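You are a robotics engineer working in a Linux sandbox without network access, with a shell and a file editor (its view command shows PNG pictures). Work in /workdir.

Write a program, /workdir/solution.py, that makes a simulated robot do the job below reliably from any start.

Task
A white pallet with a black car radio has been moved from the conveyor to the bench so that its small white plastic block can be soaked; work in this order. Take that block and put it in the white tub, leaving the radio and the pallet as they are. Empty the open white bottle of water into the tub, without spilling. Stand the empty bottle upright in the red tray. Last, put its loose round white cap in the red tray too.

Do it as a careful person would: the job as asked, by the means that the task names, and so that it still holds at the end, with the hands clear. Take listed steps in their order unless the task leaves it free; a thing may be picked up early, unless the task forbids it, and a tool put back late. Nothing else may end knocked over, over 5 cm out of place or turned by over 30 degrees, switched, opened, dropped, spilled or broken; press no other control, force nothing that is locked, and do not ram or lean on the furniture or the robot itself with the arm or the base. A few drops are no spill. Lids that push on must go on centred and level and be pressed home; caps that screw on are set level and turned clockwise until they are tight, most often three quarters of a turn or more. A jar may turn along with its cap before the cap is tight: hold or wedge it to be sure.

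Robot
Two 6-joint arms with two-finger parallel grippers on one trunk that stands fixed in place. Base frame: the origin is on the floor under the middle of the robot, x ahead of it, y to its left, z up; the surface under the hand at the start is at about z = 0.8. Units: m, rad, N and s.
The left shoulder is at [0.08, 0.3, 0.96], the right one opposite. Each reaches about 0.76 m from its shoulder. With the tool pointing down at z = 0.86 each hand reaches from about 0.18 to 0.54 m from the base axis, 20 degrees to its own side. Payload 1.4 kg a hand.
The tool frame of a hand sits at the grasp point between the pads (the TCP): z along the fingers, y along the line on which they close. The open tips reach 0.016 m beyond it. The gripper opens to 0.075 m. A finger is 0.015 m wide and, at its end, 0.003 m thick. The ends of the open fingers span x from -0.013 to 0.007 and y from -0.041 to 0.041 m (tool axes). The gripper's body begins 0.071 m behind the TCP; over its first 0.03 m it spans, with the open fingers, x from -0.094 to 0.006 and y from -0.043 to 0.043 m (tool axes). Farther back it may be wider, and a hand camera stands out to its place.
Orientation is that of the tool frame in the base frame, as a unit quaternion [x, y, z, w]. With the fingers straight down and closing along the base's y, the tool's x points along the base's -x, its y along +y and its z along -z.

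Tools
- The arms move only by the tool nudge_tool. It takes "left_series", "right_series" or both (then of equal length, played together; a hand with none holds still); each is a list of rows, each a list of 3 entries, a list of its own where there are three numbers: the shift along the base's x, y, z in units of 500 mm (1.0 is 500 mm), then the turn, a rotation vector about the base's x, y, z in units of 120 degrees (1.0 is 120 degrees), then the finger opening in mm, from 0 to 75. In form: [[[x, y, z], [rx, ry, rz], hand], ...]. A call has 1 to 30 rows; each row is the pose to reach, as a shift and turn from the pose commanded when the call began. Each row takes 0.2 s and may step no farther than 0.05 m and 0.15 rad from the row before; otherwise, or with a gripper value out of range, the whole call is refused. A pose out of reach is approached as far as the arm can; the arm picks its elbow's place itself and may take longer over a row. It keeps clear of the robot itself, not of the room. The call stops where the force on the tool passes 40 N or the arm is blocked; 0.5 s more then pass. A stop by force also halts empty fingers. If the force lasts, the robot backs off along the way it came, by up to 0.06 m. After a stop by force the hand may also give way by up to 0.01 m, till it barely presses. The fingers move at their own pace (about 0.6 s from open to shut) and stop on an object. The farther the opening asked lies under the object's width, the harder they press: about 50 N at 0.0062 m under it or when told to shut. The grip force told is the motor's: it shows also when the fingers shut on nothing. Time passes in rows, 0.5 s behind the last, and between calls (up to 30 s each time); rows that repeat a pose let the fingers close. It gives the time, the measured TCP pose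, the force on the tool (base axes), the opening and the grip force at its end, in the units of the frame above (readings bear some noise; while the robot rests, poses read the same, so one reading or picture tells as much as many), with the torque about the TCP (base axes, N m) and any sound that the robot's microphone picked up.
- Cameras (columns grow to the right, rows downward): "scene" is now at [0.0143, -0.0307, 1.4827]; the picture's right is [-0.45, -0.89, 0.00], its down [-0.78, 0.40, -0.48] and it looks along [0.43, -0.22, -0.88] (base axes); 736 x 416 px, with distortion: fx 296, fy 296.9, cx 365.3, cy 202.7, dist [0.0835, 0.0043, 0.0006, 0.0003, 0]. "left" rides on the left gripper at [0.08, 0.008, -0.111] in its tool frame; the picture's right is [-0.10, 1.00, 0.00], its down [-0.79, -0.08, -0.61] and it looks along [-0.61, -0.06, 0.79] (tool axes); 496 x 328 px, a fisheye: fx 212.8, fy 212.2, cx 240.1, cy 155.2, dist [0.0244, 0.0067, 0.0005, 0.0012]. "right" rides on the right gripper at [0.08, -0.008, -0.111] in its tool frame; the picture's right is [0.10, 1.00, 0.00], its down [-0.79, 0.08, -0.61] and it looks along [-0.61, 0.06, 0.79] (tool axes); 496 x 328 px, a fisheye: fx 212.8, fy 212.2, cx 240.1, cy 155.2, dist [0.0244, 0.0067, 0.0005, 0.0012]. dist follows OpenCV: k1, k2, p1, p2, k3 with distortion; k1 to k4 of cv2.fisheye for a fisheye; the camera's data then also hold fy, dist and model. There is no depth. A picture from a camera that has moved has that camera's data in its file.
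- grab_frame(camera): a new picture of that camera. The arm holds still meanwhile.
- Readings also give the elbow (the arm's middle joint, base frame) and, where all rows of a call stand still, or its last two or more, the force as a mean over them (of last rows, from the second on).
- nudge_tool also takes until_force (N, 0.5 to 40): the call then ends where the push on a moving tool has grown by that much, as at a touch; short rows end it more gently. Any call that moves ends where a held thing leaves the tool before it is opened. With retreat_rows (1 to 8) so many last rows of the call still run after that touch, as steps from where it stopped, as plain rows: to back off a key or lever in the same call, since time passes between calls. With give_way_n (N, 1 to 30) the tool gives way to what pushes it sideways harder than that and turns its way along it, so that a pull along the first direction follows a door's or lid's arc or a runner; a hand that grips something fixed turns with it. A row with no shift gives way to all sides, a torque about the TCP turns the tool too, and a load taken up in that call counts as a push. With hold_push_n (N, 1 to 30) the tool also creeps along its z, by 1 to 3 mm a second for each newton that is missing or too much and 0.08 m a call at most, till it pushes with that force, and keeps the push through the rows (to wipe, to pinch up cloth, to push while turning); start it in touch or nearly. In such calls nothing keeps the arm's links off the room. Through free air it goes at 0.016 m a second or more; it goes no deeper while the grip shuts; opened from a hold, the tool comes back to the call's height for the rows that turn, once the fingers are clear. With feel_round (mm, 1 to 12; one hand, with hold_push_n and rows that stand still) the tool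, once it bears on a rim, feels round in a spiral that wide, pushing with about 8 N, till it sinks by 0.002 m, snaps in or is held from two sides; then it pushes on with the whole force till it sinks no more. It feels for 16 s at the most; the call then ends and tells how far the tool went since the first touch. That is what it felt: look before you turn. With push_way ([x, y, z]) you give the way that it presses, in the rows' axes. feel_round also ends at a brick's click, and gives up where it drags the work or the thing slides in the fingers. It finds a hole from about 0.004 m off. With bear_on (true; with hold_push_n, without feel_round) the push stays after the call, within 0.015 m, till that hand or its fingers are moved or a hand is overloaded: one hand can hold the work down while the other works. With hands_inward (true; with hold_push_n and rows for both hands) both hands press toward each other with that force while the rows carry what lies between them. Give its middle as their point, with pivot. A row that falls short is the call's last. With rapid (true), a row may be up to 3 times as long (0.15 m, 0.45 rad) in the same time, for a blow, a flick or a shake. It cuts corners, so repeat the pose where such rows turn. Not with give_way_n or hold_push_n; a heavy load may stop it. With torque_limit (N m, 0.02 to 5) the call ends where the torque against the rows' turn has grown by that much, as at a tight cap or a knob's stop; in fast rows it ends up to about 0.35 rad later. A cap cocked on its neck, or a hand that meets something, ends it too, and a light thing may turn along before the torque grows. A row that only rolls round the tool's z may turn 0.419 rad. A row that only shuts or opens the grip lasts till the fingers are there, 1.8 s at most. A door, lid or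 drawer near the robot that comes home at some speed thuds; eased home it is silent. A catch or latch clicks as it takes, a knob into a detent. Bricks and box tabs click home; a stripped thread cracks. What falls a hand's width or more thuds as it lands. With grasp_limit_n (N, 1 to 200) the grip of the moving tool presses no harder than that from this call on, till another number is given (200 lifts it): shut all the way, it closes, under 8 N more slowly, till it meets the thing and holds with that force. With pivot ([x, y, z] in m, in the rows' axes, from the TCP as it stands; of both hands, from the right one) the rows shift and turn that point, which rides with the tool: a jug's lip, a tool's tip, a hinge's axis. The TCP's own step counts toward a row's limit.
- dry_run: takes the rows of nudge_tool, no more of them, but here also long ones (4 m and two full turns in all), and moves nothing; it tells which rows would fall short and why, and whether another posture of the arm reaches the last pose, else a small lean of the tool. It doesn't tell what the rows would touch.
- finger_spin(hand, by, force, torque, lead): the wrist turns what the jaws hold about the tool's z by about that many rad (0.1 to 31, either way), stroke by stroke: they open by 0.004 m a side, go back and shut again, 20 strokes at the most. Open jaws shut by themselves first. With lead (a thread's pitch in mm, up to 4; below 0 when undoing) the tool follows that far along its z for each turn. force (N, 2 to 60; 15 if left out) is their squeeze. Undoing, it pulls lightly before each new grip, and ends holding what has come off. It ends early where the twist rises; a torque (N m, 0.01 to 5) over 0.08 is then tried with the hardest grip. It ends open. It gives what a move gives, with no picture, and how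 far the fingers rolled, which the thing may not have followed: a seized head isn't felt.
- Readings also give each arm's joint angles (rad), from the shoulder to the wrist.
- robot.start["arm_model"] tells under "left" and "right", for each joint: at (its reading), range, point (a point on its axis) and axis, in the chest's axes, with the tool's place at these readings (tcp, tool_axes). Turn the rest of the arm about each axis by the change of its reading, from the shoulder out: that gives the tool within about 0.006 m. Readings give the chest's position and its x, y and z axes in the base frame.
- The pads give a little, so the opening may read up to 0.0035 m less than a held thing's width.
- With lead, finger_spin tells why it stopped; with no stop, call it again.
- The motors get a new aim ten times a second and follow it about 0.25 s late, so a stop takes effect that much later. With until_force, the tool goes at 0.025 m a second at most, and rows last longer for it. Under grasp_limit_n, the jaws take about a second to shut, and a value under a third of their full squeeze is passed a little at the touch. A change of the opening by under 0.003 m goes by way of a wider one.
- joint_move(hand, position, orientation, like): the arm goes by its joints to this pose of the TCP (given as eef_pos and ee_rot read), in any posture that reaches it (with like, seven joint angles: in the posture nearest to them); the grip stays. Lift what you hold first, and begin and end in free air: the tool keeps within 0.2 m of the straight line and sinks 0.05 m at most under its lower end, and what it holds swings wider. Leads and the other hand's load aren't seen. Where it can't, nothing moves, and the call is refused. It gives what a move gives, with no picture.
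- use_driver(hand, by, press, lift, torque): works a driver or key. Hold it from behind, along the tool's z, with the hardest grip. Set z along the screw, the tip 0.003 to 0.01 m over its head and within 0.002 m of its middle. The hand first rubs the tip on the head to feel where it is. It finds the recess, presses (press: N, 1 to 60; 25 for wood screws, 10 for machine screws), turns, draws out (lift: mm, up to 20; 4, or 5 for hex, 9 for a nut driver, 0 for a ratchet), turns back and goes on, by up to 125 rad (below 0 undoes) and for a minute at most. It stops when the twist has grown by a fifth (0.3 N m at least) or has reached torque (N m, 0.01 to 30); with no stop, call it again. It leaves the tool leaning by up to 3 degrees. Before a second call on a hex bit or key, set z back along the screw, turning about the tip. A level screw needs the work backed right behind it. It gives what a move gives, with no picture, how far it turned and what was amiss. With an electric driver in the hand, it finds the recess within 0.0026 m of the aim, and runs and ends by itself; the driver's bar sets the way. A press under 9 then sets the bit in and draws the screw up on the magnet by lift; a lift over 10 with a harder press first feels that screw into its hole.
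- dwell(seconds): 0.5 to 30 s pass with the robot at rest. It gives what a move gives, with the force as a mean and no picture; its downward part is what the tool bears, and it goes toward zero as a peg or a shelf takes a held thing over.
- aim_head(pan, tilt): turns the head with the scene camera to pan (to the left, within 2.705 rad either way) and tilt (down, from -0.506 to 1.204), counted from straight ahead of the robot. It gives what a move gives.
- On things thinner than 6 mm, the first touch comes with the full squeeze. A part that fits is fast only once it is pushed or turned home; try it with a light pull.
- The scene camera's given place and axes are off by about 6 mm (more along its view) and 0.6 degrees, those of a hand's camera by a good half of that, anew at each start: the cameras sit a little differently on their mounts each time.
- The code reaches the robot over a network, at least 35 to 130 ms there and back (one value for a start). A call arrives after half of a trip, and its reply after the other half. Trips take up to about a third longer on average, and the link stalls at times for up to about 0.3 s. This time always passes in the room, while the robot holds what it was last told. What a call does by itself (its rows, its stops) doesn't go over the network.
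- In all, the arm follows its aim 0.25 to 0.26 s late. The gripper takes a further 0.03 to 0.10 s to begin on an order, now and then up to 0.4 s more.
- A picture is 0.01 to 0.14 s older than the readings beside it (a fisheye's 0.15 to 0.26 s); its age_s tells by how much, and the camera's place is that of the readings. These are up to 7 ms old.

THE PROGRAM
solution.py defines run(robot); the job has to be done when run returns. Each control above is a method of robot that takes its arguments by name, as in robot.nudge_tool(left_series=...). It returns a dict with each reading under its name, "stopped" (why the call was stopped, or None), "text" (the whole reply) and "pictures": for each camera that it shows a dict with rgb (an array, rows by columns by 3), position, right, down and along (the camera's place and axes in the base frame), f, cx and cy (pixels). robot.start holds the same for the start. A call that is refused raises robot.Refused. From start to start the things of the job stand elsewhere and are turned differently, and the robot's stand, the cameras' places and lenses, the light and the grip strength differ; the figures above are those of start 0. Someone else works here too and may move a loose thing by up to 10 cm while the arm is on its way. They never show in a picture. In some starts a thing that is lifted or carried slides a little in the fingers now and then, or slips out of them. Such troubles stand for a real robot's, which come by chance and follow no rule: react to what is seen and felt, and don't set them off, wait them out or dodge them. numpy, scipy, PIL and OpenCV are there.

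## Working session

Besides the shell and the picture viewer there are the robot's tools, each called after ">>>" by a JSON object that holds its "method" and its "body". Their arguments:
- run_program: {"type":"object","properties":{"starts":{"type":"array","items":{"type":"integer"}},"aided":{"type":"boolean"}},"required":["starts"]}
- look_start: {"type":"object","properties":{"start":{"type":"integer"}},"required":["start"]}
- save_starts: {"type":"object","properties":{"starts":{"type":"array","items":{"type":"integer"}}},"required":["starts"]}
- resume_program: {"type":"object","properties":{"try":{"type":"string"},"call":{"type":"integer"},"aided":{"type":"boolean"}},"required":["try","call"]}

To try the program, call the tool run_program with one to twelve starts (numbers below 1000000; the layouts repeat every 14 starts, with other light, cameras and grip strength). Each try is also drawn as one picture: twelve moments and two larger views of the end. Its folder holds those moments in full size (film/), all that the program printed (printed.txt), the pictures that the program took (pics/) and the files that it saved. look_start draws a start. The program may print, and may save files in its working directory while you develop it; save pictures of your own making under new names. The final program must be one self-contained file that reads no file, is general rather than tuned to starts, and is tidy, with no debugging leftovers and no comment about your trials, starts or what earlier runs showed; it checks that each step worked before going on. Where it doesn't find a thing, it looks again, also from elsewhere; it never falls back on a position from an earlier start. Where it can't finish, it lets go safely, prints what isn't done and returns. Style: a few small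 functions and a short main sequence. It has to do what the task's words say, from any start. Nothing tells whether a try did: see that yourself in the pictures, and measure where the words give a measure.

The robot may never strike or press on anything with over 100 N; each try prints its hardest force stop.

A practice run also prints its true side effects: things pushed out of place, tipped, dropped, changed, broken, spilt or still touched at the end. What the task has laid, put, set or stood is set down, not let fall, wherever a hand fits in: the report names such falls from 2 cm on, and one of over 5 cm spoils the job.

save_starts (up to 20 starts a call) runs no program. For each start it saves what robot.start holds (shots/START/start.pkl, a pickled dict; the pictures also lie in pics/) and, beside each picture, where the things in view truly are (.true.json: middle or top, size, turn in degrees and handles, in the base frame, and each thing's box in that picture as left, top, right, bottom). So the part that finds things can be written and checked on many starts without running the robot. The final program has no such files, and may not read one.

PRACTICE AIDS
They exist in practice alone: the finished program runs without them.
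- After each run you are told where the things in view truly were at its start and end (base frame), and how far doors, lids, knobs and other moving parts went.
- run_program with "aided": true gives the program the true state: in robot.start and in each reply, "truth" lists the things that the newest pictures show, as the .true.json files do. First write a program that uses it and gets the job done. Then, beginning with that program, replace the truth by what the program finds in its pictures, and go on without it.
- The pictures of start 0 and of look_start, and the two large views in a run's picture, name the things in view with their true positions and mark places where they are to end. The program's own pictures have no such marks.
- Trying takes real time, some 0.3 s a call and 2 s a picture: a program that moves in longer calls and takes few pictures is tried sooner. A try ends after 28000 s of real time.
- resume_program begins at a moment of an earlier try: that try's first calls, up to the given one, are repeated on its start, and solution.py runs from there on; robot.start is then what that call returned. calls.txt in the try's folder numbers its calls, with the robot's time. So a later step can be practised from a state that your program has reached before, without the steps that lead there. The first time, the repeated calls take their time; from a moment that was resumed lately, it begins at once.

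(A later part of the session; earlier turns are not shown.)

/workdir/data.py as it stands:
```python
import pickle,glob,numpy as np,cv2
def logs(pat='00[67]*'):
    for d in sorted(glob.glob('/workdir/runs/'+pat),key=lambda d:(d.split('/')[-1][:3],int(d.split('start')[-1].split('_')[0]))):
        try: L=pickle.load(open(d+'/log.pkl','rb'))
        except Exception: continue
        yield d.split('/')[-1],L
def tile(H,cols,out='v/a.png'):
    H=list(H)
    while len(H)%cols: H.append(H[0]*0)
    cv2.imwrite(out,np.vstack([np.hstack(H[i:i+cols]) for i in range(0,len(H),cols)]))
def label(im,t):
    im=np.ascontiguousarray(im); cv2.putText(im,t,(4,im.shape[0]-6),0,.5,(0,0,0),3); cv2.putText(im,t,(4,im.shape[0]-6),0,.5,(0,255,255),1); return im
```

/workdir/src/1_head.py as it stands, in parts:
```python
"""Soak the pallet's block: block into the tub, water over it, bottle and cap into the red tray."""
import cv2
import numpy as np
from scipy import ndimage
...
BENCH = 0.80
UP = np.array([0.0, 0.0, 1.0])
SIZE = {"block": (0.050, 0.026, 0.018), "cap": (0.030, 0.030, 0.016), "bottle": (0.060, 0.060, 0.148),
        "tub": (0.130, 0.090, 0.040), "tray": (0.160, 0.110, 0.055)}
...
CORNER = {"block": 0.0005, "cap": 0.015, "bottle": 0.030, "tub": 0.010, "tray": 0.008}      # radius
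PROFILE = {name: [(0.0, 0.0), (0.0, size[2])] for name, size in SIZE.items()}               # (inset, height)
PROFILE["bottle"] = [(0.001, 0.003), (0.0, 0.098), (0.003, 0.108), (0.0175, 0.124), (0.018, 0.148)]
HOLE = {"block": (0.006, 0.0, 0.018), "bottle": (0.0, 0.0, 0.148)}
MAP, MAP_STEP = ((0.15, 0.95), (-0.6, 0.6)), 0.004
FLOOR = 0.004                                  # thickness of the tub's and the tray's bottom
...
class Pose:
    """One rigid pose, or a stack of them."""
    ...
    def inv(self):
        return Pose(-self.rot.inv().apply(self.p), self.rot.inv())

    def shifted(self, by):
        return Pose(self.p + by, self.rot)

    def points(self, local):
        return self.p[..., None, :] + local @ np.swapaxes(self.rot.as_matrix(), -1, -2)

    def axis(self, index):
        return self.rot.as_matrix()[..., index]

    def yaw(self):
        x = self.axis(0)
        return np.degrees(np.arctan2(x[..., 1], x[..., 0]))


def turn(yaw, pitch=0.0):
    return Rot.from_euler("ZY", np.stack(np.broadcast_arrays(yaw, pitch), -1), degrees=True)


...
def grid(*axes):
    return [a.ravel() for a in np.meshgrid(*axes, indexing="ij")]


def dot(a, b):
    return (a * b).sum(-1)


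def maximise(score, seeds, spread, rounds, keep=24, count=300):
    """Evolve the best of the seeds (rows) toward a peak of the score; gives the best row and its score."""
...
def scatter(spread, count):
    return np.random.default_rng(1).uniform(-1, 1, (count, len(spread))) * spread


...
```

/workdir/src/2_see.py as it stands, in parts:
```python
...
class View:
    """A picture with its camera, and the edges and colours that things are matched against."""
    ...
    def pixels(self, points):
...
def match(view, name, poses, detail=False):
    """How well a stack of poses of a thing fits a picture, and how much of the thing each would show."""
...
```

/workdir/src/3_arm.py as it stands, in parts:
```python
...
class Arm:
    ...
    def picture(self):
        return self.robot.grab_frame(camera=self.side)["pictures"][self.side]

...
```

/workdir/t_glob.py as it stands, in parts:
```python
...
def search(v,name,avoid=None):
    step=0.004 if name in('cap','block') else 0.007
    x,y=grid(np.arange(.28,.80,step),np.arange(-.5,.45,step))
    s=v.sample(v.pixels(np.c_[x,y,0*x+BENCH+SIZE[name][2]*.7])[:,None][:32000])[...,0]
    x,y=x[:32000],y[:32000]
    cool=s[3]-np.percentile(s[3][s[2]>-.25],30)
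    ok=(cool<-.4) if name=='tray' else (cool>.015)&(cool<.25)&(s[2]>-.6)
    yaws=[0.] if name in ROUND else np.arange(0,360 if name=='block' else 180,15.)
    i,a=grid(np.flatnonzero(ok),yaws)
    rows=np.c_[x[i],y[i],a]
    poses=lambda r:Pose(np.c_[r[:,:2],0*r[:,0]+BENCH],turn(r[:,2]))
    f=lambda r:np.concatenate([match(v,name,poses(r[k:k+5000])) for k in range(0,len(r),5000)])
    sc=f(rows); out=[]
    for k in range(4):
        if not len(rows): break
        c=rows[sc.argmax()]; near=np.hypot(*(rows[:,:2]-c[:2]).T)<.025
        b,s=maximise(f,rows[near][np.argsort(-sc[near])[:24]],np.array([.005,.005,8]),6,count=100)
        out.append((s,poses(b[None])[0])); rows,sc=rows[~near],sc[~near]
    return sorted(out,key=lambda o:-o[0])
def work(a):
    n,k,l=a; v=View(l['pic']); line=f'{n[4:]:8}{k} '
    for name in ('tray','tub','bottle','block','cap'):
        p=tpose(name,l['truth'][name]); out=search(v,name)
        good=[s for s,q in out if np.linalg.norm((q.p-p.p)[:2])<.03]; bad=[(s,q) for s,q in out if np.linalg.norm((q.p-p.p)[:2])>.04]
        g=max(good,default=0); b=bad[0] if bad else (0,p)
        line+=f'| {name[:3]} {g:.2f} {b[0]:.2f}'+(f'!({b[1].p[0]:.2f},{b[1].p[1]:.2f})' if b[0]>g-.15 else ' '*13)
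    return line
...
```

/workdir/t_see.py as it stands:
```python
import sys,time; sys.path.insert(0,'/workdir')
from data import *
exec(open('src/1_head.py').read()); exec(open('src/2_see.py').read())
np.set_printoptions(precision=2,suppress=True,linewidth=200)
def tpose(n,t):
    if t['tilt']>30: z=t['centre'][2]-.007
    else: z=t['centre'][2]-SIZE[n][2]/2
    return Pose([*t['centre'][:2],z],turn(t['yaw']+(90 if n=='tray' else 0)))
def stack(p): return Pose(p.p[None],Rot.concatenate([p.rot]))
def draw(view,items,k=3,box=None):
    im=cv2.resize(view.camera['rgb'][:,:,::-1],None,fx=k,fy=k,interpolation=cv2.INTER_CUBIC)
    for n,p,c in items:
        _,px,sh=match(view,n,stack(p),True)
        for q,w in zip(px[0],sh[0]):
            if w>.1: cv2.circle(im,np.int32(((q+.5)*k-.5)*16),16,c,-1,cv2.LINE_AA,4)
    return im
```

View /workdir/v/a.png

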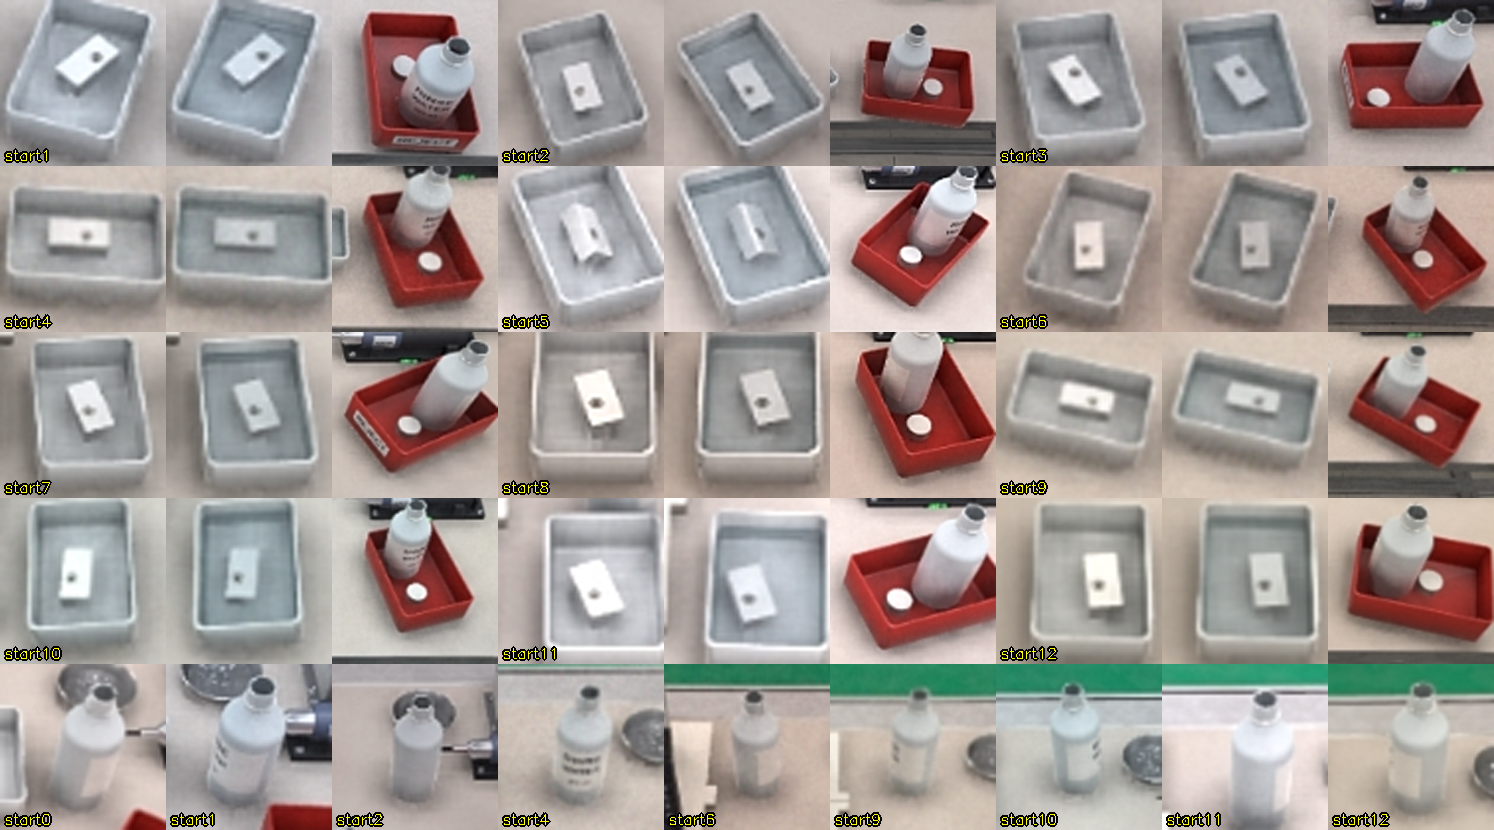

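```bash
cd /workdir && python3 - <<'E'
exec(open('t_see.py').read())
H=[]
for n,L in logs():
    S=[l for l in L if l['tag']=='survey']; l=S[0]; v=View(l['pic']); line=n
    for name in ('bottle','tray'):
        p=tpose(name,l['truth'][name])
        poses=lambda r:Pose(p.p+np.c_[r[:,:2],0*r[:,0]],turn(p.yaw()+r[:,2]))
        sp=np.array([.02,.02,8]); b,s=maximise(lambda r:match(v,name,poses(r)),scatter(sp,800),sp/3,8,count=150)
        q=poses(b[None]); line+=f' {name} {b[:2]*1000} {s:.2f} {match(v,name,q,True)[0][0]}'
        c=v.pixels(np.array(l['truth'][name]['centre'])).astype(int); w=30 if name=='bottle' else 42;k=8
        H.append(label(cv2.resize(draw(v,[(name,q[0],(0,0,255) if name=='bottle' else (0,255,255))],k)[(c[1]-w)*k:(c[1]+w)*k,(c[0]-w)*k:(c[0]+w)*k],(370,370),interpolation=cv2.INTER_AREA),n))
    print(line)
tile([H[i] for i in (0,2,12,18,20,22,24,8,3,7,23,11)],4)
E
```

```text
006_start0 bottle [ 5.16 -4.67] 0.91 [0.35 0.63 0.   1.  ] tray [ 6.04 -3.63] 1.20 [0.74 0.95 0.02 0.  ]
006_start1 bottle [14.55  2.57] 0.88 [0.47 0.55 0.12 1.  ] tray [ 8.29 -0.06] 1.01 [0.72 0.88 0.15 0.  ]
006_start2 bottle [ 0.84 -0.09] 0.97 [0.45 0.76 0.11 1.  ] tray [3.29 1.45] 1.32 [0.84 0.96 0.   0.  ]
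007_start3 bottle [-0.13  7.3 ] 0.97 [0.37 0.76 0.03 1.  ] tray [1.35 8.32] 0.97 [0.68 0.87 0.15 0.  ]
007_start4 bottle [13.78 -0.89] 0.96 [0.33 0.8  0.02 1.  ] tray [ 9.67 -2.74] 1.14 [0.68 0.94 0.01 0.  ]
007_start5 bottle [18.2 -4.7] 0.94 [0.51 0.79 0.21 1.  ] tray [15.05 -8.65] 1.34 [0.86 0.97 0.   0.  ]
007_start6 bottle [ 9.89 -8.82] 0.80 [0.28 0.62 0.04 1.  ] tray [  7.07 -11.29] 1.24 [0.75 0.96 0.   0.  ]
007_start7 bottle [8.56 0.47] 0.91 [0.44 0.75 0.16 1.  ] tray [ 7.26 -4.4 ] 1.13 [0.73 0.92 0.06 0.  ]
007_start8 bottle [22.82 -7.15] 1.04 [0.4  0.86 0.04 1.  ] tray [17.83 -9.77] 1.26 [0.79 0.94 0.   0.  ]
007_start9 bottle [10.87  0.13] 0.73 [0.29 0.41 0.01 1.  ] tray [10.54 -0.75] 1.30 [0.82 0.96 0.   0.  ]
007_start10 bottle [12.25  5.7 ] 0.71 [0.28 0.36 0.01 1.  ] tray [17.16  1.45] 1.20 [0.73 0.95 0.01 0.  ]
007_start11 bottle [-13.4  -14.27] 0.86 [0.4  0.44 0.01 1.  ] tray [-4.39 -9.97] 0.91 [0.54 0.88 0.07 0.  ]
007_start12 bottle [ 4.37 -5.76] 0.81 [0.42 0.33 0.03 1.  ] tray [ 3.45 -6.79] 1.29 [0.83 0.94 0.01 0.  ]
```

View /workdir/v/a.png

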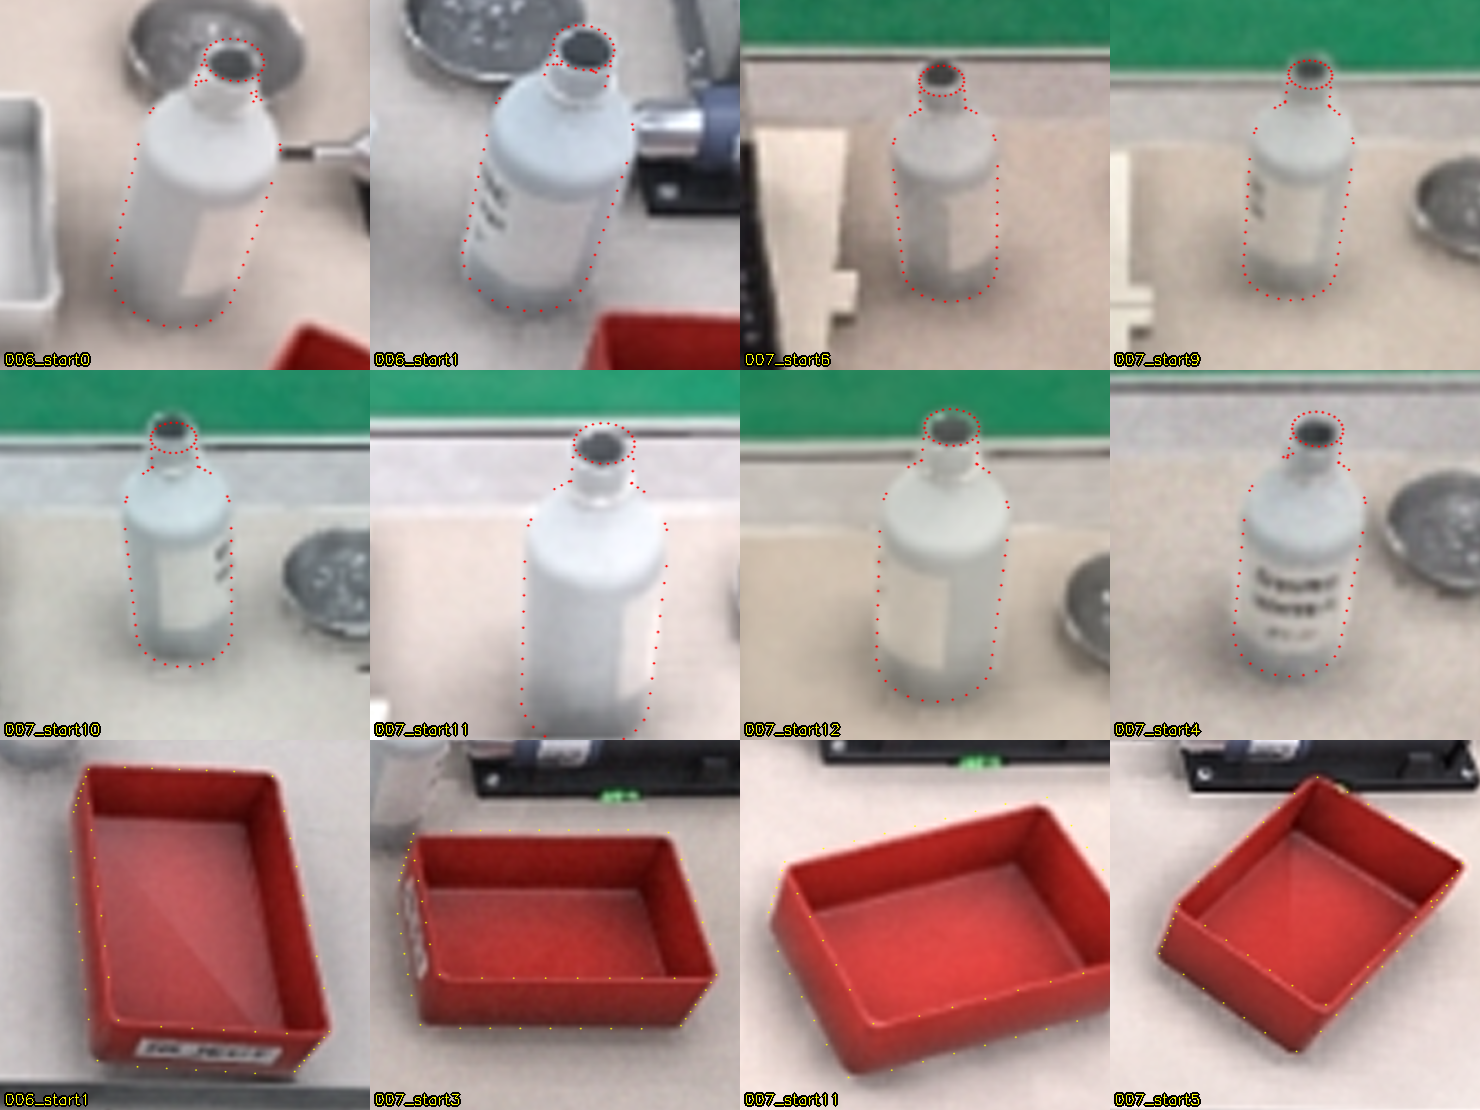

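```bash
cd /workdir && cat > src/2_see.py <<'E'
# ---------------------------------------------------------------- seeing

class View:
    """A picture with its camera, and the edges and colours that things are matched against."""

    def __init__(self, picture):
        self.camera = picture
        self.axes = np.column_stack([picture[k] for k in ("right", "down", "along")])
        log = np.log(picture["rgb"].astype(np.float32) + 12)
        light = cv2.GaussianBlur(log.mean(2), (0, 0), 0.6)
        cool = cv2.GaussianBlur(log[..., 1:].mean(2) - log[..., 0], (0, 0), 1.0)
        green = cv2.GaussianBlur(log[..., 1] - log[..., 2], (0, 0), 1.0)
        slopes = np.array([dx + 1j * dy for dy, dx in map(np.gradient, (light, 2.5 * cool))])
        strength = np.sqrt((abs(slopes)**2).sum(0))
        edge = (slopes**2).sum(0) / (strength + 1e-6) / (cv2.GaussianBlur(strength, (0, 0), 2.5) + 0.006)
        rows, columns = np.indices(light.shape)
        lit = np.hypot(columns - picture["cx"], rows - picture["cy"]) < 1.12 * picture["f"]
        self.clear = np.float32(lit | (picture["model"] != "fisheye"))
        self.layers = np.float32(np.dstack([edge.real, edge.imag, light - np.percentile(light, 85), cool, green]))

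    def pixels(self, points):
        x, y, z = np.moveaxis((points - self.camera["position"]) @ self.axes, -1, 0)
        k, off = self.camera["dist"], np.hypot(x, y) + 1e-9
        if self.camera["model"] == "fisheye":
            r = np.arctan2(off, z)
        else:
            r, k = off / np.maximum(z, 0.05), k[[0, 1, 4]]
        scale = r * np.polyval([*k[::-1], 1.0], r * r) / off
        return self.camera["f"] * x * scale + self.camera["cx"] + 1j * (self.camera["fy"] * y * scale + self.camera["cy"])

    def sample(self, pixels, layers=None):
        """The layers at pixels (column + i row), layer first; all zero outside the picture."""
        table = np.resize(pixels.astype(np.complex64), (pixels.size // 512 + 1, 512))
        values = cv2.remap(self.layers if layers is None else layers, table.real, table.imag, cv2.INTER_LINEAR)
        return values.reshape(table.size, -1)[:pixels.size].T.reshape(-1, *pixels.shape)

    def hide(self, points):
        """Leave out the part of the picture that the hull of these points covers."""
        pixels = self.pixels(points.reshape(-1, 3))
        hull = cv2.convexHull(np.int32(np.c_[pixels.real, pixels.imag].round()))
        cv2.fillConvexPoly(self.clear, hull, 0)
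        cv2.polylines(self.clear, [hull], True, 0, 3)


@functools.cache
def mesh(name):
    """A thing's surface in its own frame: rings of corners from foot to top, and the planes of the faces
    between them, with its bottom and its top as the first and the last band."""
    half, radius = np.array(SIZE[name][:2]) / 2, CORNER[name]
    ring, ways = [], []
    for quarter in range(4):
        a, b = half[[quarter % 2, 1 - quarter % 2]] - radius
        side = np.linspace(-b, b, 10)[1:-1] if b else []
        bend = [0.0, 45.0, 90.0] if b else np.arange(0, 90, 11.25)
        ways.append(turn(90 * quarter + np.r_[np.zeros(len(side)), bend]).apply([1.0, 0, 0]))
        ring.append(turn(90.0 * quarter).apply([[a, y, 0] for y in [*side, *[b] * len(bend)]]))
    profile = BOTTLE_PROFILE if name == "bottle" else [(radius, z) for z in np.linspace(0, SIZE[name][2], 5)]
    corners = np.array([np.vstack(ring) + r * np.vstack(ways) + z * UP for r, z in profile])
    normals = np.cross(np.roll(corners, -1, 1)[:-1] - corners[:-1], np.diff(corners, axis=0))
    normals = np.concatenate([0 * normals[:1] - UP, normals, 0 * normals[:1] + UP])
    return corners, normals, dot(normals, corners[np.r_[0, :len(corners)]])


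def contour(view, name, poses):
    """The edges that a stack of poses of a thing would show: for each piece its pose's number, its middle and
    its run in the picture (the thing lies to its left), and whether it is part of the silhouette."""
    corners, normals, offsets = mesh(name)
    eyes = poses.rot.inv().apply(view.camera["position"] - poses.p)
    facing = np.int8(np.tensordot(eyes, normals, (1, 2)) > offsets)
    level = facing[:, 1:] - facing[:, :-1]
    level[:, -1] += 2 * facing[:, -1] * facing[:, -2]
    upright = (np.roll(facing, 1, 2) - facing)[:, 1:-1]
    kinds = np.concatenate([level, upright], 1).reshape(len(eyes), -1)
    starts = np.concatenate([corners, corners[:-1]]).reshape(-1, 3)
    ends = np.concatenate([np.roll(corners, -1, 1), corners[1:]]).reshape(-1, 3)
    owner, piece = np.nonzero(kinds)
    axes, kind = poses.rot.as_matrix()[owner], kinds[owner, piece]
    a, b = (view.pixels(poses.p[owner] + np.einsum("nij,nj->ni", axes, p[piece])) for p in (starts, ends))
    return owner, (a + b) / 2, (b - a) * np.sign(kind), kind != 2


def match(view, name, poses, detail=False):
    """How well each of a stack of poses of a thing fits a picture: about 1 for the true one."""
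    owner, middle, run, outer = contour(view, name, poses)
    out = 1j * run / (abs(run) + 1e-9)
    on, inside, outside = (view.sample(middle + away * out) for away in (0, -2.2, 2.2))
    length = abs(run) * view.sample(middle, view.clear)[0]

    def mean(values, share):
        total, seen, whole = (np.bincount(owner, x * share, len(poses.p)) for x in (values * length, length, abs(run)))
        return total / np.maximum(seen, 0.35 * whole)

    edge = np.minimum(((on[0] + 1j * on[1]) * out.conj()**2).real / 1.8, 1)
    if name == "tray":
        tint, wrong = np.tanh((outside[3] - inside[3]) / 0.4), 0.4 * (inside[3] > -0.4)
    else:
        tint = np.tanh((inside[3] - outside[3]) / 0.035)
        wrong = np.clip(4 * np.maximum(-0.6 - inside[2], 2 * np.hypot(inside[3], inside[4]) - 0.5), 0, 1)
    parts = [mean(edge, 1), abs(mean(tint, outer)) if name == "block" else mean(tint, outer), mean(wrong, outer), np.zeros(len(poses.p))]
    if name in HOLE:
        light = view.sample(view.pixels(poses.points(np.array(HOLE[name]))))[2]
        parts[3] = np.tanh((light[:, 1:].min(1) - light[:, 0]) / 0.2)
    if detail: return np.array(parts).T, np.c_[middle.real,middle.imag][None], length[None]
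    return parts[0] + 0.5 * parts[1] - parts[2] + 0.25 * parts[3]
E
python3 - <<'E'
s=open('/workdir/src/1_head.py').read()
a=s.index('PROFILE = {'); b=s.index('MAP, MAP_STEP')
s=s[:a]+'''BOTTLE_PROFILE = [(0.026, 0.0), *[(0.03, z) for z in np.linspace(0.005, 0.098, 10)],        # radius, height
                  (0.027, 0.108), (0.018, 0.119), (0.0125, 0.125), (0.012, 0.137), (0.011, 0.148)]
HOLE = {"block": [(x, y, 0.018) for x, y in ((0.006, 0), (0.016, 0), (-0.004, 0), (0.006, 0.009), (0.006, -0.009))],
        "bottle": [(0, 0, 0.148), (0, 0, 0.12), (0, 0, 0.1)]}                               # dark spot, light spots
'''+s[b:]
s=s.replace('import cv2\n','import functools\n\nimport cv2\n')
open('/workdir/src/1_head.py','w').write(s)
s=open('/workdir/t_glob.py').read()
s=s.replace("""    x,y=grid(np.arange(.28,.80,step),np.arange(-.5,.45,step))
    s=v.sample(v.pixels(np.c_[x,y,0*x+BENCH+SIZE[name][2]*.7])[:,None][:32000])[...,0]
    x,y=x[:32000],y[:32000]""","""    x,y=grid(np.arange(.28,.80,step),np.arange(-.5,.45,step))
    s=v.sample(v.pixels(np.c_[x,y,0*x+BENCH+SIZE[name][2]*.7]))""")
s=s.replace("""        p=tpose(name,l['truth'][name]); out=search(v,name)
""","""        p=tpose(name,l['truth'][name]); out=search(v,name)
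        if name=='tub': keep=v.clear.copy(); v.hide(out[0][1].points(mesh(name)[0]))
        if name=='bottle': v.clear=keep; v.hide(out[0][1].points(mesh(name)[0]))
""")
open('/workdir/t_glob.py','w').write(s)
E
OMP_NUM_THREADS=1 python3 t_glob.py
```

```text
start0  -1 | tra 1.22 0.00             | tub 1.03 0.00             | bot 0.93 0.63             | blo 1.11 0.87             | cap 1.23 0.90             
start1  -1 | tra 0.82 0.13             | tub 1.09 0.00             | bot 0.71 0.57!(0.47,-0.07)| blo 1.14 0.91             | cap 1.19 0.71             
start2  -1 | tra 1.06 0.00             | tub 0.98 0.00             | bot 0.92 0.39             | blo 1.04 0.79             | cap 1.34 0.75             
start3  -1 | tra 0.80 0.00             | tub 0.97 0.00             | bot 0.99 0.44             | blo 1.01 0.72             | cap 1.07 0.74             
start4  -1 | tra 0.85 0.00             | tub 1.02 0.00             | bot 0.89 0.49             | blo 0.96 0.67             | cap 1.30 0.80             
start5  -1 | tra 0.66 0.00             | tub 1.01 0.00             | bot 0.97 0.40             | blo 0.80 0.68!(0.71,-0.35)| cap 1.26 0.77             
start6  -1 | tra 0.95 0.37             | tub 1.09 0.00             | bot 0.90 0.45             | blo 1.08 0.71             | cap 1.29 0.77             
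start7  -1 | tra 0.93 0.28             | tub 1.11 0.00             | bot 1.02 0.60             | blo 1.10 0.70             | cap 1.22 0.80             
start8  -1 | tra 1.05 0.34             | tub 1.11 0.00             | bot 0.92 0.67             | blo 1.05 0.71             | cap 0.95 0.77             
start9  -1 | tra 1.03 0.35             | tub 1.03 0.53             | bot 0.88 0.60             | blo 0.84 0.77!(0.56,-0.18)| cap 1.23 0.74             
start10 -1 | tra 0.95 0.00             | tub 1.15 0.00             | bot 0.87 0.59             | blo 1.10 0.70             | cap 1.33 0.75             
start11 -1 | tra 0.49 0.16             | tub 0.96 0.00             | bot 1.07 0.63             | blo 0.99 0.65             | cap 1.20 0.71             
start12 -1 | tra 1.04 0.00             | tub 1.03 0.00             | bot 0.88 0.56             | blo 1.10 0.62             | cap 1.22 0.78             
start0  0 | tra 1.22 0.00             | tub 1.05 0.00             | bot 0.93 0.62             | blo 1.18 0.82             | cap 1.23 0.83             
start1  0 | tra 1.07 0.37             | tub 1.09 0.46             | bot 0.93 0.53             | blo 1.12 0.76             | cap 1.22 0.70             
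start2  0 | tra 1.32 0.00             | tub 1.05 0.49             | bot 1.03 0.43             | blo 1.09 1.01!(0.77,-0.13)| cap 1.20 1.00             
start3  0 | tra 1.08 0.00             | tub 1.00 0.00             | bot 0.95 0.52             | blo 1.09 0.74             | cap 1.21 0.77             
start4  0 | tra 1.11 0.00             | tub 1.09 0.00             | bot 1.01 0.45             | blo 1.02 0.79             | cap 1.19 0.80             
start5  0 | tra 1.33 0.48             | tub 1.07 0.46             | bot 1.01 0.44             | blo 1.14 0.73             | cap 1.22 0.78             
start6  0 | tra 1.22 0.00             | tub 1.11 0.00             | bot 0.90 0.46             | blo 1.10 0.74             | cap 1.21 0.78             
start7  0 | tra 1.14 0.00             | tub 1.10 0.53             | bot 1.00 0.60             | blo 1.19 0.77             | cap 1.24 0.87             
start8  0 | tra 1.24 0.36             | tub 1.12 0.00             | bot 1.04 0.60             | blo 1.25 0.85             | cap 1.18 0.77             
start9  0 | tra 1.29 0.00             | tub 1.04 0.00             | bot 0.85 0.38             | blo 1.11 0.68             | cap 1.15 0.75             
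start10 0 | tra 1.17 0.00             | tub 1.12 0.00             | bot 0.83 0.63             | blo 1.06 0.68             | cap 1.15 0.74             
start11 0 | tra 0.98 0.00             | tub 1.07 0.00             | bot 0.91 0.60             | blo 1.08 0.65             | cap 1.21 0.71             
start12 0 | tra 1.28 0.00             | tub 1.09 0.00             | bot 0.88 0.64             | blo 1.10 0.63             | cap 1.21 0.77             
85.5853750705719
```

```bash
cd /workdir && python3 - <<'E'
s=open('/workdir/src/2_see.py').read()
s=s.replace('''    def __init__(self, picture):
        self.camera = picture
''','''    def __init__(self, picture, blur=1.0):
        self.camera, self.blur = picture, blur
''')
s=s.replace("(0, 0), 0.6)","(0, 0), blur - 0.4)").replace("(0, 0), 1.0)","(0, 0), blur)")
s=s.replace("(cv2.GaussianBlur(strength, (0, 0), 2.5) + 0.006)","(cv2.GaussianBlur(strength, (0, 0), 2.5 * blur) + 0.006 / blur)")
s=s.replace("view.sample(middle + away * out)","view.sample(middle + away * view.blur * out)")
s=s.replace("0.35 * whole)","(0.35 if view.camera['model'] == 'fisheye' else 0.75) * whole)")
open('/workdir/src/2_see.py','w').write(s)
E
cat > t_hand.py <<'E'
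exec(open('t_see.py').read())
P=lambda a:Pose(a[0],Rot.from_quat(a[1]))
def views(l,target):
    out=[]
    hand=P(l['hand']); w=l['width']/2
    for blur in (3.5,1.0):
        v=View(l['pic'],blur)
        for side in (-1,1):
            v.hide(hand.points(np.array([(x,side*(w+y),z) for x,y,z in [(-.013,0,.018),(.007,0,.018),(.007,.005,.018),(.007,0,-.06),(.007,.032,-.05),(-.07,0,-.05),(-.02,0,0)]])))
        if l['held'] and l['held']!=target: v.hide((hand*P(l['grip'])).points(mesh(l['held'])[0].reshape(-1,3)*[1.15,1.15,1.1]))
        out.append(v)
    return out
def fit(l,name,exp):
    vs=views(l,name); mid=SIZE[name][2]/2*UP; c=exp.points(mid[None])[0]
    cam=l['pic']; fwd=(c-cam['position'])*[1,1,0]; fwd/=np.linalg.norm(fwd); A=np.array([fwd,np.cross(UP,fwd),UP])
    def poses(r):
        rot=Rot.from_rotvec(r[:,3:]@A,degrees=True)*exp.rot
        return Pose(c+r[:,:3]@A-rot.apply(mid),rot)
    sp=np.array([.03,.025,.03,5,8,6]); prior=np.array([.05,.05,.05,12,15,15])
    f=lambda v:(lambda r:match(v,name,poses(r))-.2*((r/prior)**2).sum(1))
    b,s=maximise(f(vs[0]),scatter(sp,5000),sp/4,12,keep=30,count=300)
    b,s=maximise(f(vs[1]),b+scatter(sp/8,1000),sp/8,14,keep=30,count=250)
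    return b,s,poses(b[None])[0],vs[1],A
def work(a):
    n,i,l=a; name=l['name']; t=tpose(name,l['truth'][name]); t0=time.time()
    if l['held']==name: t=P(l['expected'])
    b,s,q,v,A=fit(l,name,t); h=P(l['hand'])
    im=draw(v,[(name,q,(0,255,255))],1); im[v.clear==0]//=2
    return dict(n=n,i=i,tag=l['tag'],name=name,b=b,s=s,parts=match(v,name,stack(q),True)[0][0],im=label(im,f'{n[4:]} {i} {l["tag"]} {name} {s:.2f}'),q=(q.p,q.rot.as_quat()),lean=np.degrees(np.arccos(-h.axis(2)[2])),t=time.time()-t0,held=l['held'],A=A)
if __name__=='__main__':
    from multiprocessing import Pool
    jobs=[(n,i,l) for n,L in logs() for i,l in enumerate(L) if l['tag'] in('sight','final','held')]
    R=Pool(2).map(work,jobs); pickle.dump(R,open('v/hand.pkl','wb'))
E
time OMP_NUM_THREADS=1 python3 t_hand.py; python3 - <<'E'
import pickle,numpy as np,collections
np.set_printoptions(precision=1,suppress=True,linewidth=200)
R=pickle.load(open('/workdir/v/hand.pkl','rb'))
G=collections.defaultdict(list)
for r in R: G[(r['tag'],r['name'],r['held'])].append(r)
for k,v in G.items():
    B=np.array([r['b'] for r in v])*[1e3,1e3,1e3,1,1,1]; s=np.array([r['s'] for r in v])
    print(k,len(v),'med',np.median(B,0),'sd',B.std(0),'score %.2f %.2f %.2f'%(s.min(),np.percentile(s,15),np.median(s)),'t %.1f'%v[0]['t'])
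E
```

```text
('sight', 'block', None) 32 med [ 5.  -0.9  0.5 -0.4 -1.7  0.5] sd [4.2 7.3 6.3 1.8 5.  2.1] score 0.38 1.02 1.21 t 0.4
('held', 'block', 'block') 24 med [-2.   1.4  6.2  0.2  2.5  0.5] sd [9.6 5.7 9.8 2.1 4.8 2.2] score 0.34 0.59 0.88 t 0.3
('sight', 'tub', 'block') 12 med [ 6.  -0.3  3.1  0.   0.2 -0. ] sd [8.5 4.2 6.4 1.9 2.9 1.5] score 0.46 0.88 1.03 t 0.3
('sight', 'bottle', None) 42 med [ 5.4  0.5 -7.6  0.2  0.1  0.2] sd [6.9 3.8 9.4 2.  2.1 1.2] score 0.44 0.55 0.73 t 0.4
('held', 'bottle', 'bottle') 36 med [ 5.  -0.   0.3  0.2 -0.1  0. ] sd [19.8 12.  18.7  1.5  2.8  1.5] score -0.23 0.06 0.62 t 0.4
('sight', 'tub', 'bottle') 12 med [ 3.3 -0.8 -7.3  1.   0.7  0.7] sd [10.8  9.1  7.9  1.2  2.9  1.9] score 0.34 0.51 0.83 t 0.3
('sight', 'tray', 'bottle') 12 med [ 7.2 -0.5 -3.4 -0.5  0.8  0.5] sd [6.9 8.8 6.1 1.6 2.7 1.4] score 0.00 0.36 0.63 t 0.3
('sight', 'cap', None) 24 med [ 3.8  0.4 -3.  -0.1  0.1 -0.3] sd [7.6 7.3 4.  0.8 1.3 0.9] score 0.59 0.79 1.01 t 0.3
('held', 'cap', 'cap') 24 med [ 0.3 -0.1 -0.2  0.1  1.1  0. ] sd [16.  15.8 23.9  1.4  2.   1. ] score -0.19 -0.11 0.75 t 0.3
('sight', 'tray', 'cap') 12 med [ 1.3 -0.4 -3.1  0.2  0.5 -0.3] sd [6.  3.2 5.2 2.2 1.5 2.2] score 0.75 0.97 1.25 t 0.2
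('final', 'block', None) 10 med [ 5.6 -0.7  2.6 -0.7  5.2  0.1] sd [ 7.6  6.1 12.1  1.4  6.1  1.4] score 0.03 0.07 0.19 t 0.3
('final', 'bottle', None) 11 med [ 4.3 -1.4 -7.6 -0.1 -0.3 -0.8] sd [6.2 2.3 7.7 1.6 2.4 1.7] score 0.52 0.60 0.85 t 0.4
('final', 'cap', None) 10 med [ 0.5 -5.9 -2.3  0.5  0.3  0.3] sd [11.2  7.  10.8  0.9  2.4  1.3] score 0.29 0.36 0.62 t 0.3
real	0m40.785s
user	1m16.037s
sys	0m3.037s
```

```bash
cd /workdir && cat > showhand.py <<'E'
import sys; from data import *
R=pickle.load(open('/workdir/v/hand.pkl','rb'))
out=[]
for spec in sys.argv[1:]:
    tag,name,held,idx=spec.split(':')
    v=sorted([r for r in R if r['tag']==tag and r['name']==name and str(r['held'])==held],key=lambda r:r['s'])
    out+=[v[int(i)]['im'] for i in idx.split(',')]
tile(out,3)
E
python3 showhand.py sight:block:None:0,2,4 sight:bottle:None:0,6,20 sight:tub:bottle:0,2,6 sight:cap:None:0,2,4
```

```text
(no output)
```

View /workdir/v/a.png

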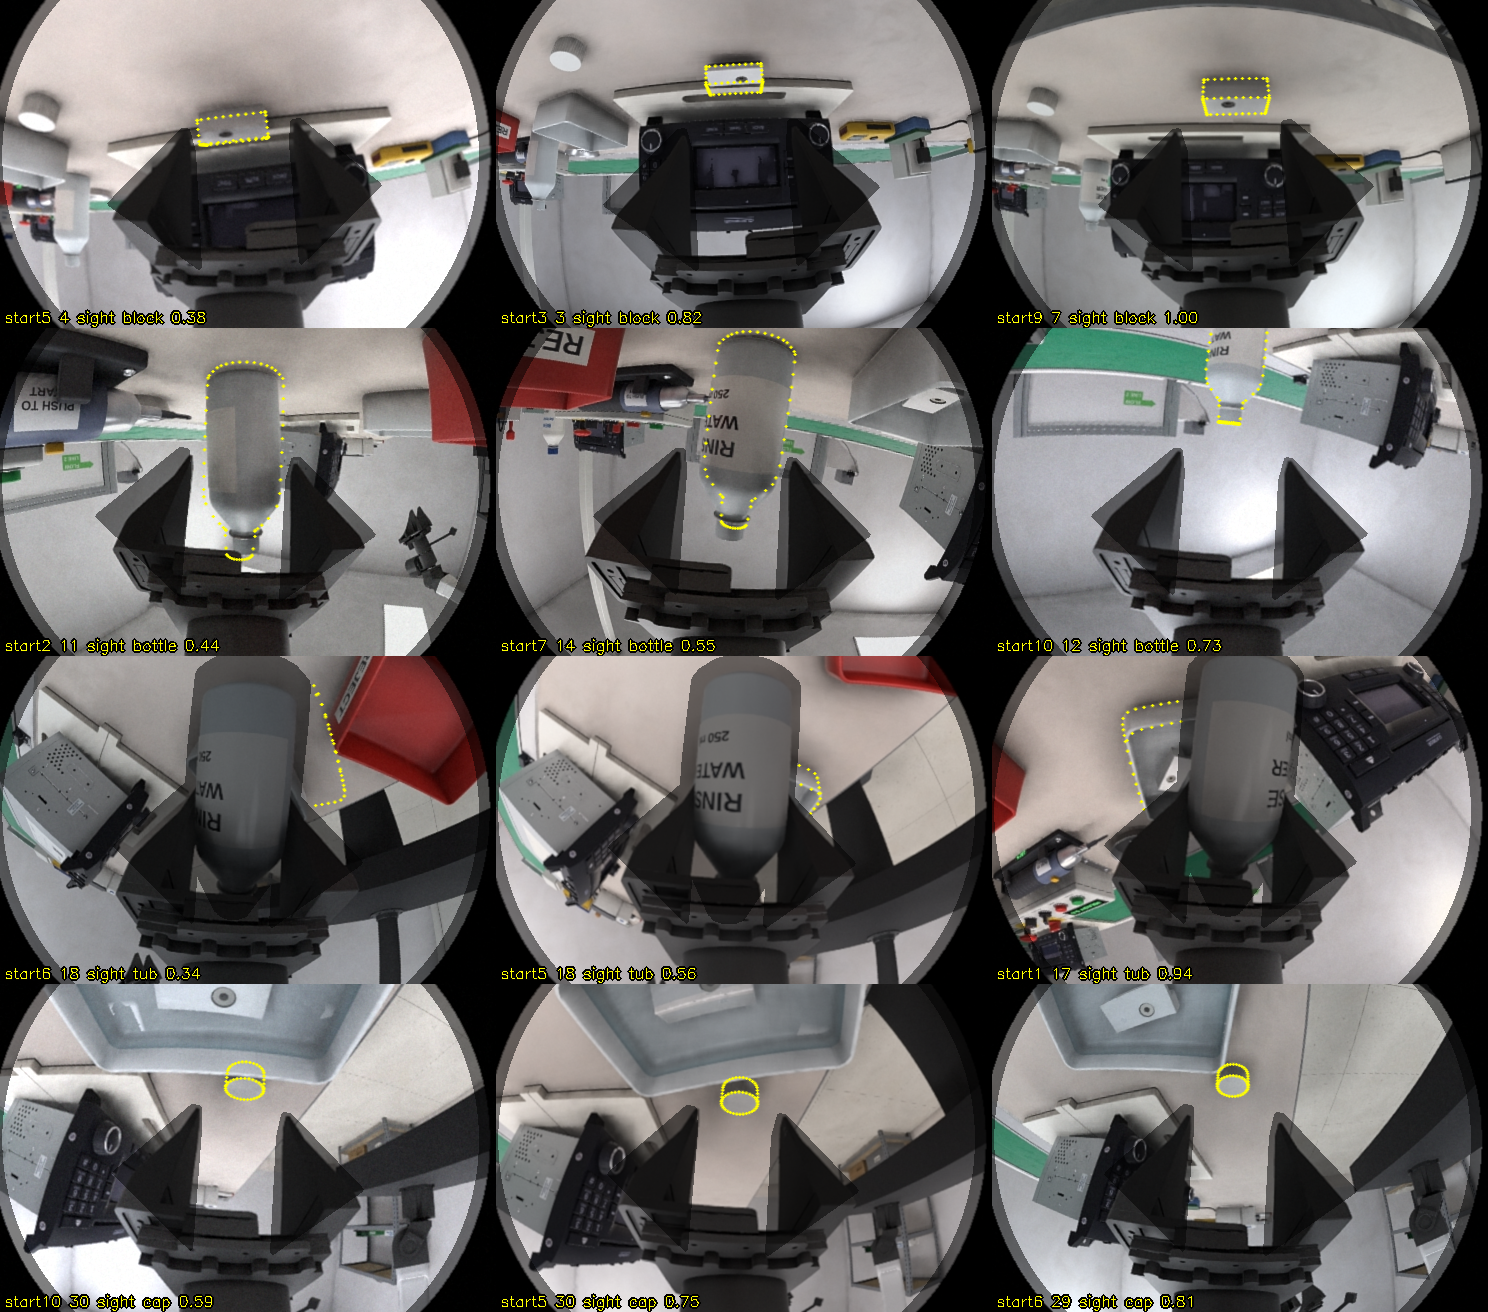

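```bash
cd /workdir && python3 - <<'E'
s=open('/workdir/src/2_see.py').read()
s=s.replace("np.maximum(-0.6 - inside[2],","np.maximum((-1.3 if view.camera['model'] == 'fisheye' else -0.6) - inside[2],")
s=s.replace("abs(mean(tint, outer)) if name == \"block\" else mean(tint, outer)","abs(mean(tint, outer)) if name == \"block\" and view.camera['model'] != 'fisheye' else mean(tint, outer)")
s=s.replace("""    if name in HOLE:
""","""    if name in HOLE and (name == "block" or view.camera['model'] != 'fisheye'):
""")
open('/workdir/src/2_see.py','w').write(s)
s=open('/workdir/src/1_head.py').read()
s=s.replace("(0.0125, 0.125), (0.012, 0.137), (0.011, 0.148)]","(0.0125, 0.125), (0.0145, 0.13), (0.012, 0.134), (0.0115, 0.148)]")
open('/workdir/src/1_head.py','w').write(s)
s=open('/workdir/t_hand.py').read()
s=s.replace("""    b,s=maximise(f(vs[0]),scatter(sp,5000),sp/4,12,keep=30,count=300)
    b,s=maximise(f(vs[1]),b+scatter(sp/8,1000),sp/8,14,keep=30,count=250)
""","""    out=[]
    for seeds in np.split(scatter(sp,12000),4):
        b,s=maximise(f(vs[0]),seeds,sp/4,8,keep=20,count=250)
        out.append(maximise(f(vs[1]),b+scatter(sp/4,1500),sp/6,14,keep=20,count=200))
    b,s=max(out,key=lambda o:o[1])
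""")
s=s.replace("prior=np.array([.05,.05,.05,12,15,15])","prior=np.array([.08,.08,.06,12,14,14])").replace("for blur in (3.5,1.0)","for blur in (2.5,1.0)")
s=s.replace("""    im=draw(v""","""    away=max(fit(l,name,t.shifted(d@A))[1] for d in ([0,.07,0],[0,-.07,0],[.08,0,0])) if l['tag']=='sight' and len(sys.argv)>1 else 0
    im=draw(v""").replace("return dict(n=n,","return dict(away=away,n=n,")
s=s.replace("if l['tag'] in('sight','final','held')]","if l['tag']=='sight' or l['name']=='bottle' and l['tag'] in('held','final')]")
open('/workdir/t_hand.py','w').write(s)
E
cat > stat.py.txt <<'E'
import pickle,numpy as np,collections
np.set_printoptions(precision=1,suppress=True,linewidth=200)
R=pickle.load(open('/workdir/v/hand.pkl','rb'))
G=collections.defaultdict(list)
for r in R: G[(r['tag'],r['name'],r['held'])].append(r)
for k,v in G.items():
    B=np.array([r['b'] for r in v])*[1e3,1e3,1e3,1,1,1]; s=np.array([r['s'] for r in v]); a=np.array([r['away'] for r in v])
    print(k,len(v),'med',np.median(B,0),'sd',B.std(0),'score %.2f %.2f %.2f'%(s.min(),np.percentile(s,15),np.median(s)),'away %.2f %.2f %.2f'%(np.median(a),np.percentile(a,85),a.max()),'parts',np.median([r['parts'] for r in v],0)*100)
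E
time OMP_NUM_THREADS=1 python3 t_hand.py 1; python3 stat.py.txt; python3 showhand.py sight:block:None:0,1,2 sight:bottle:None:0,2,6 held:bottle:bottle:0,4,10 sight:tub:block:0,1,2
```

```text
('sight', 'block', None) 32 med [ 4.8 -0.9  0.1 -0.7 -1.3  0.4] sd [4.3 7.3 5.6 1.8 2.  2.1] score 1.05 1.26 1.33 away 1.09 1.19 1.31 parts [73.8 72.1  0.  98.9]
('sight', 'tub', 'block') 12 med [ 6.2 -0.4  2.9  0.2  0.4 -0. ] sd [7.5 4.4 6.2 2.  2.6 1.5] score 0.93 1.00 1.06 away 0.93 1.01 1.03 parts [69.4 84.7  0.   0. ]
('sight', 'bottle', None) 42 med [ 4.4  0.3 -2.   0.   0.1 -0.1] sd [4.8 4.  9.2 2.7 1.9 1.2] score 0.45 0.62 0.73 away 0.45 0.58 0.79 parts [62.3 27.6  0.   0. ]
('held', 'bottle', 'bottle') 36 med [ 4.6 -0.  -0.8  0.3  0.1 -0.7] sd [24.9  7.5 14.6  2.   2.5  1.7] score -0.01 0.26 0.68 away 0.00 0.00 0.00 parts [60.6 29.6  3.   0. ]
('sight', 'tub', 'bottle') 12 med [  7.3  -2.2 -10.   -0.5   1.9  -0.1] sd [12.7 10.4  7.7  1.4  2.1  2.1] score 0.44 0.58 0.90 away 0.78 1.00 1.06 parts [63.5 61.8  0.   0. ]
('sight', 'tray', 'bottle') 12 med [11.7  3.5 -4.8 -0.8  0.2  0.6] sd [12.5 13.  10.   1.4  3.   1.8] score 0.03 0.40 0.67 away 0.59 0.71 0.80 parts [40.8 55.9  0.   0. ]
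('sight', 'cap', None) 24 med [ 3.5  0.5 -3.3 -0.1 -0.   0.1] sd [8.2 7.4 3.6 0.9 1.3 0.9] score 0.63 0.95 1.13 away 0.57 0.98 1.09 parts [77.8 71.9  0.   0. ]
('sight', 'tray', 'cap') 12 med [ 1.2 -0.4 -3.1  0.6  0.6 -0.3] sd [6.1 3.3 5.1 2.2 1.5 2.2] score 0.75 0.98 1.26 away 0.71 1.14 1.15 parts [82.6 90.8  2.   0. ]
('final', 'bottle', None) 11 med [ 4.5 -1.5 -6.1 -0.3 -0.1 -0.5] sd [3.4 3.  7.6 2.  1.2 1.9] score 0.61 0.63 0.83 away 0.00 0.00 0.00 parts [70.7 25.6  0.1  0. ]
real	3m55.897s
user	7m35.096s
sys	0m12.180s
```

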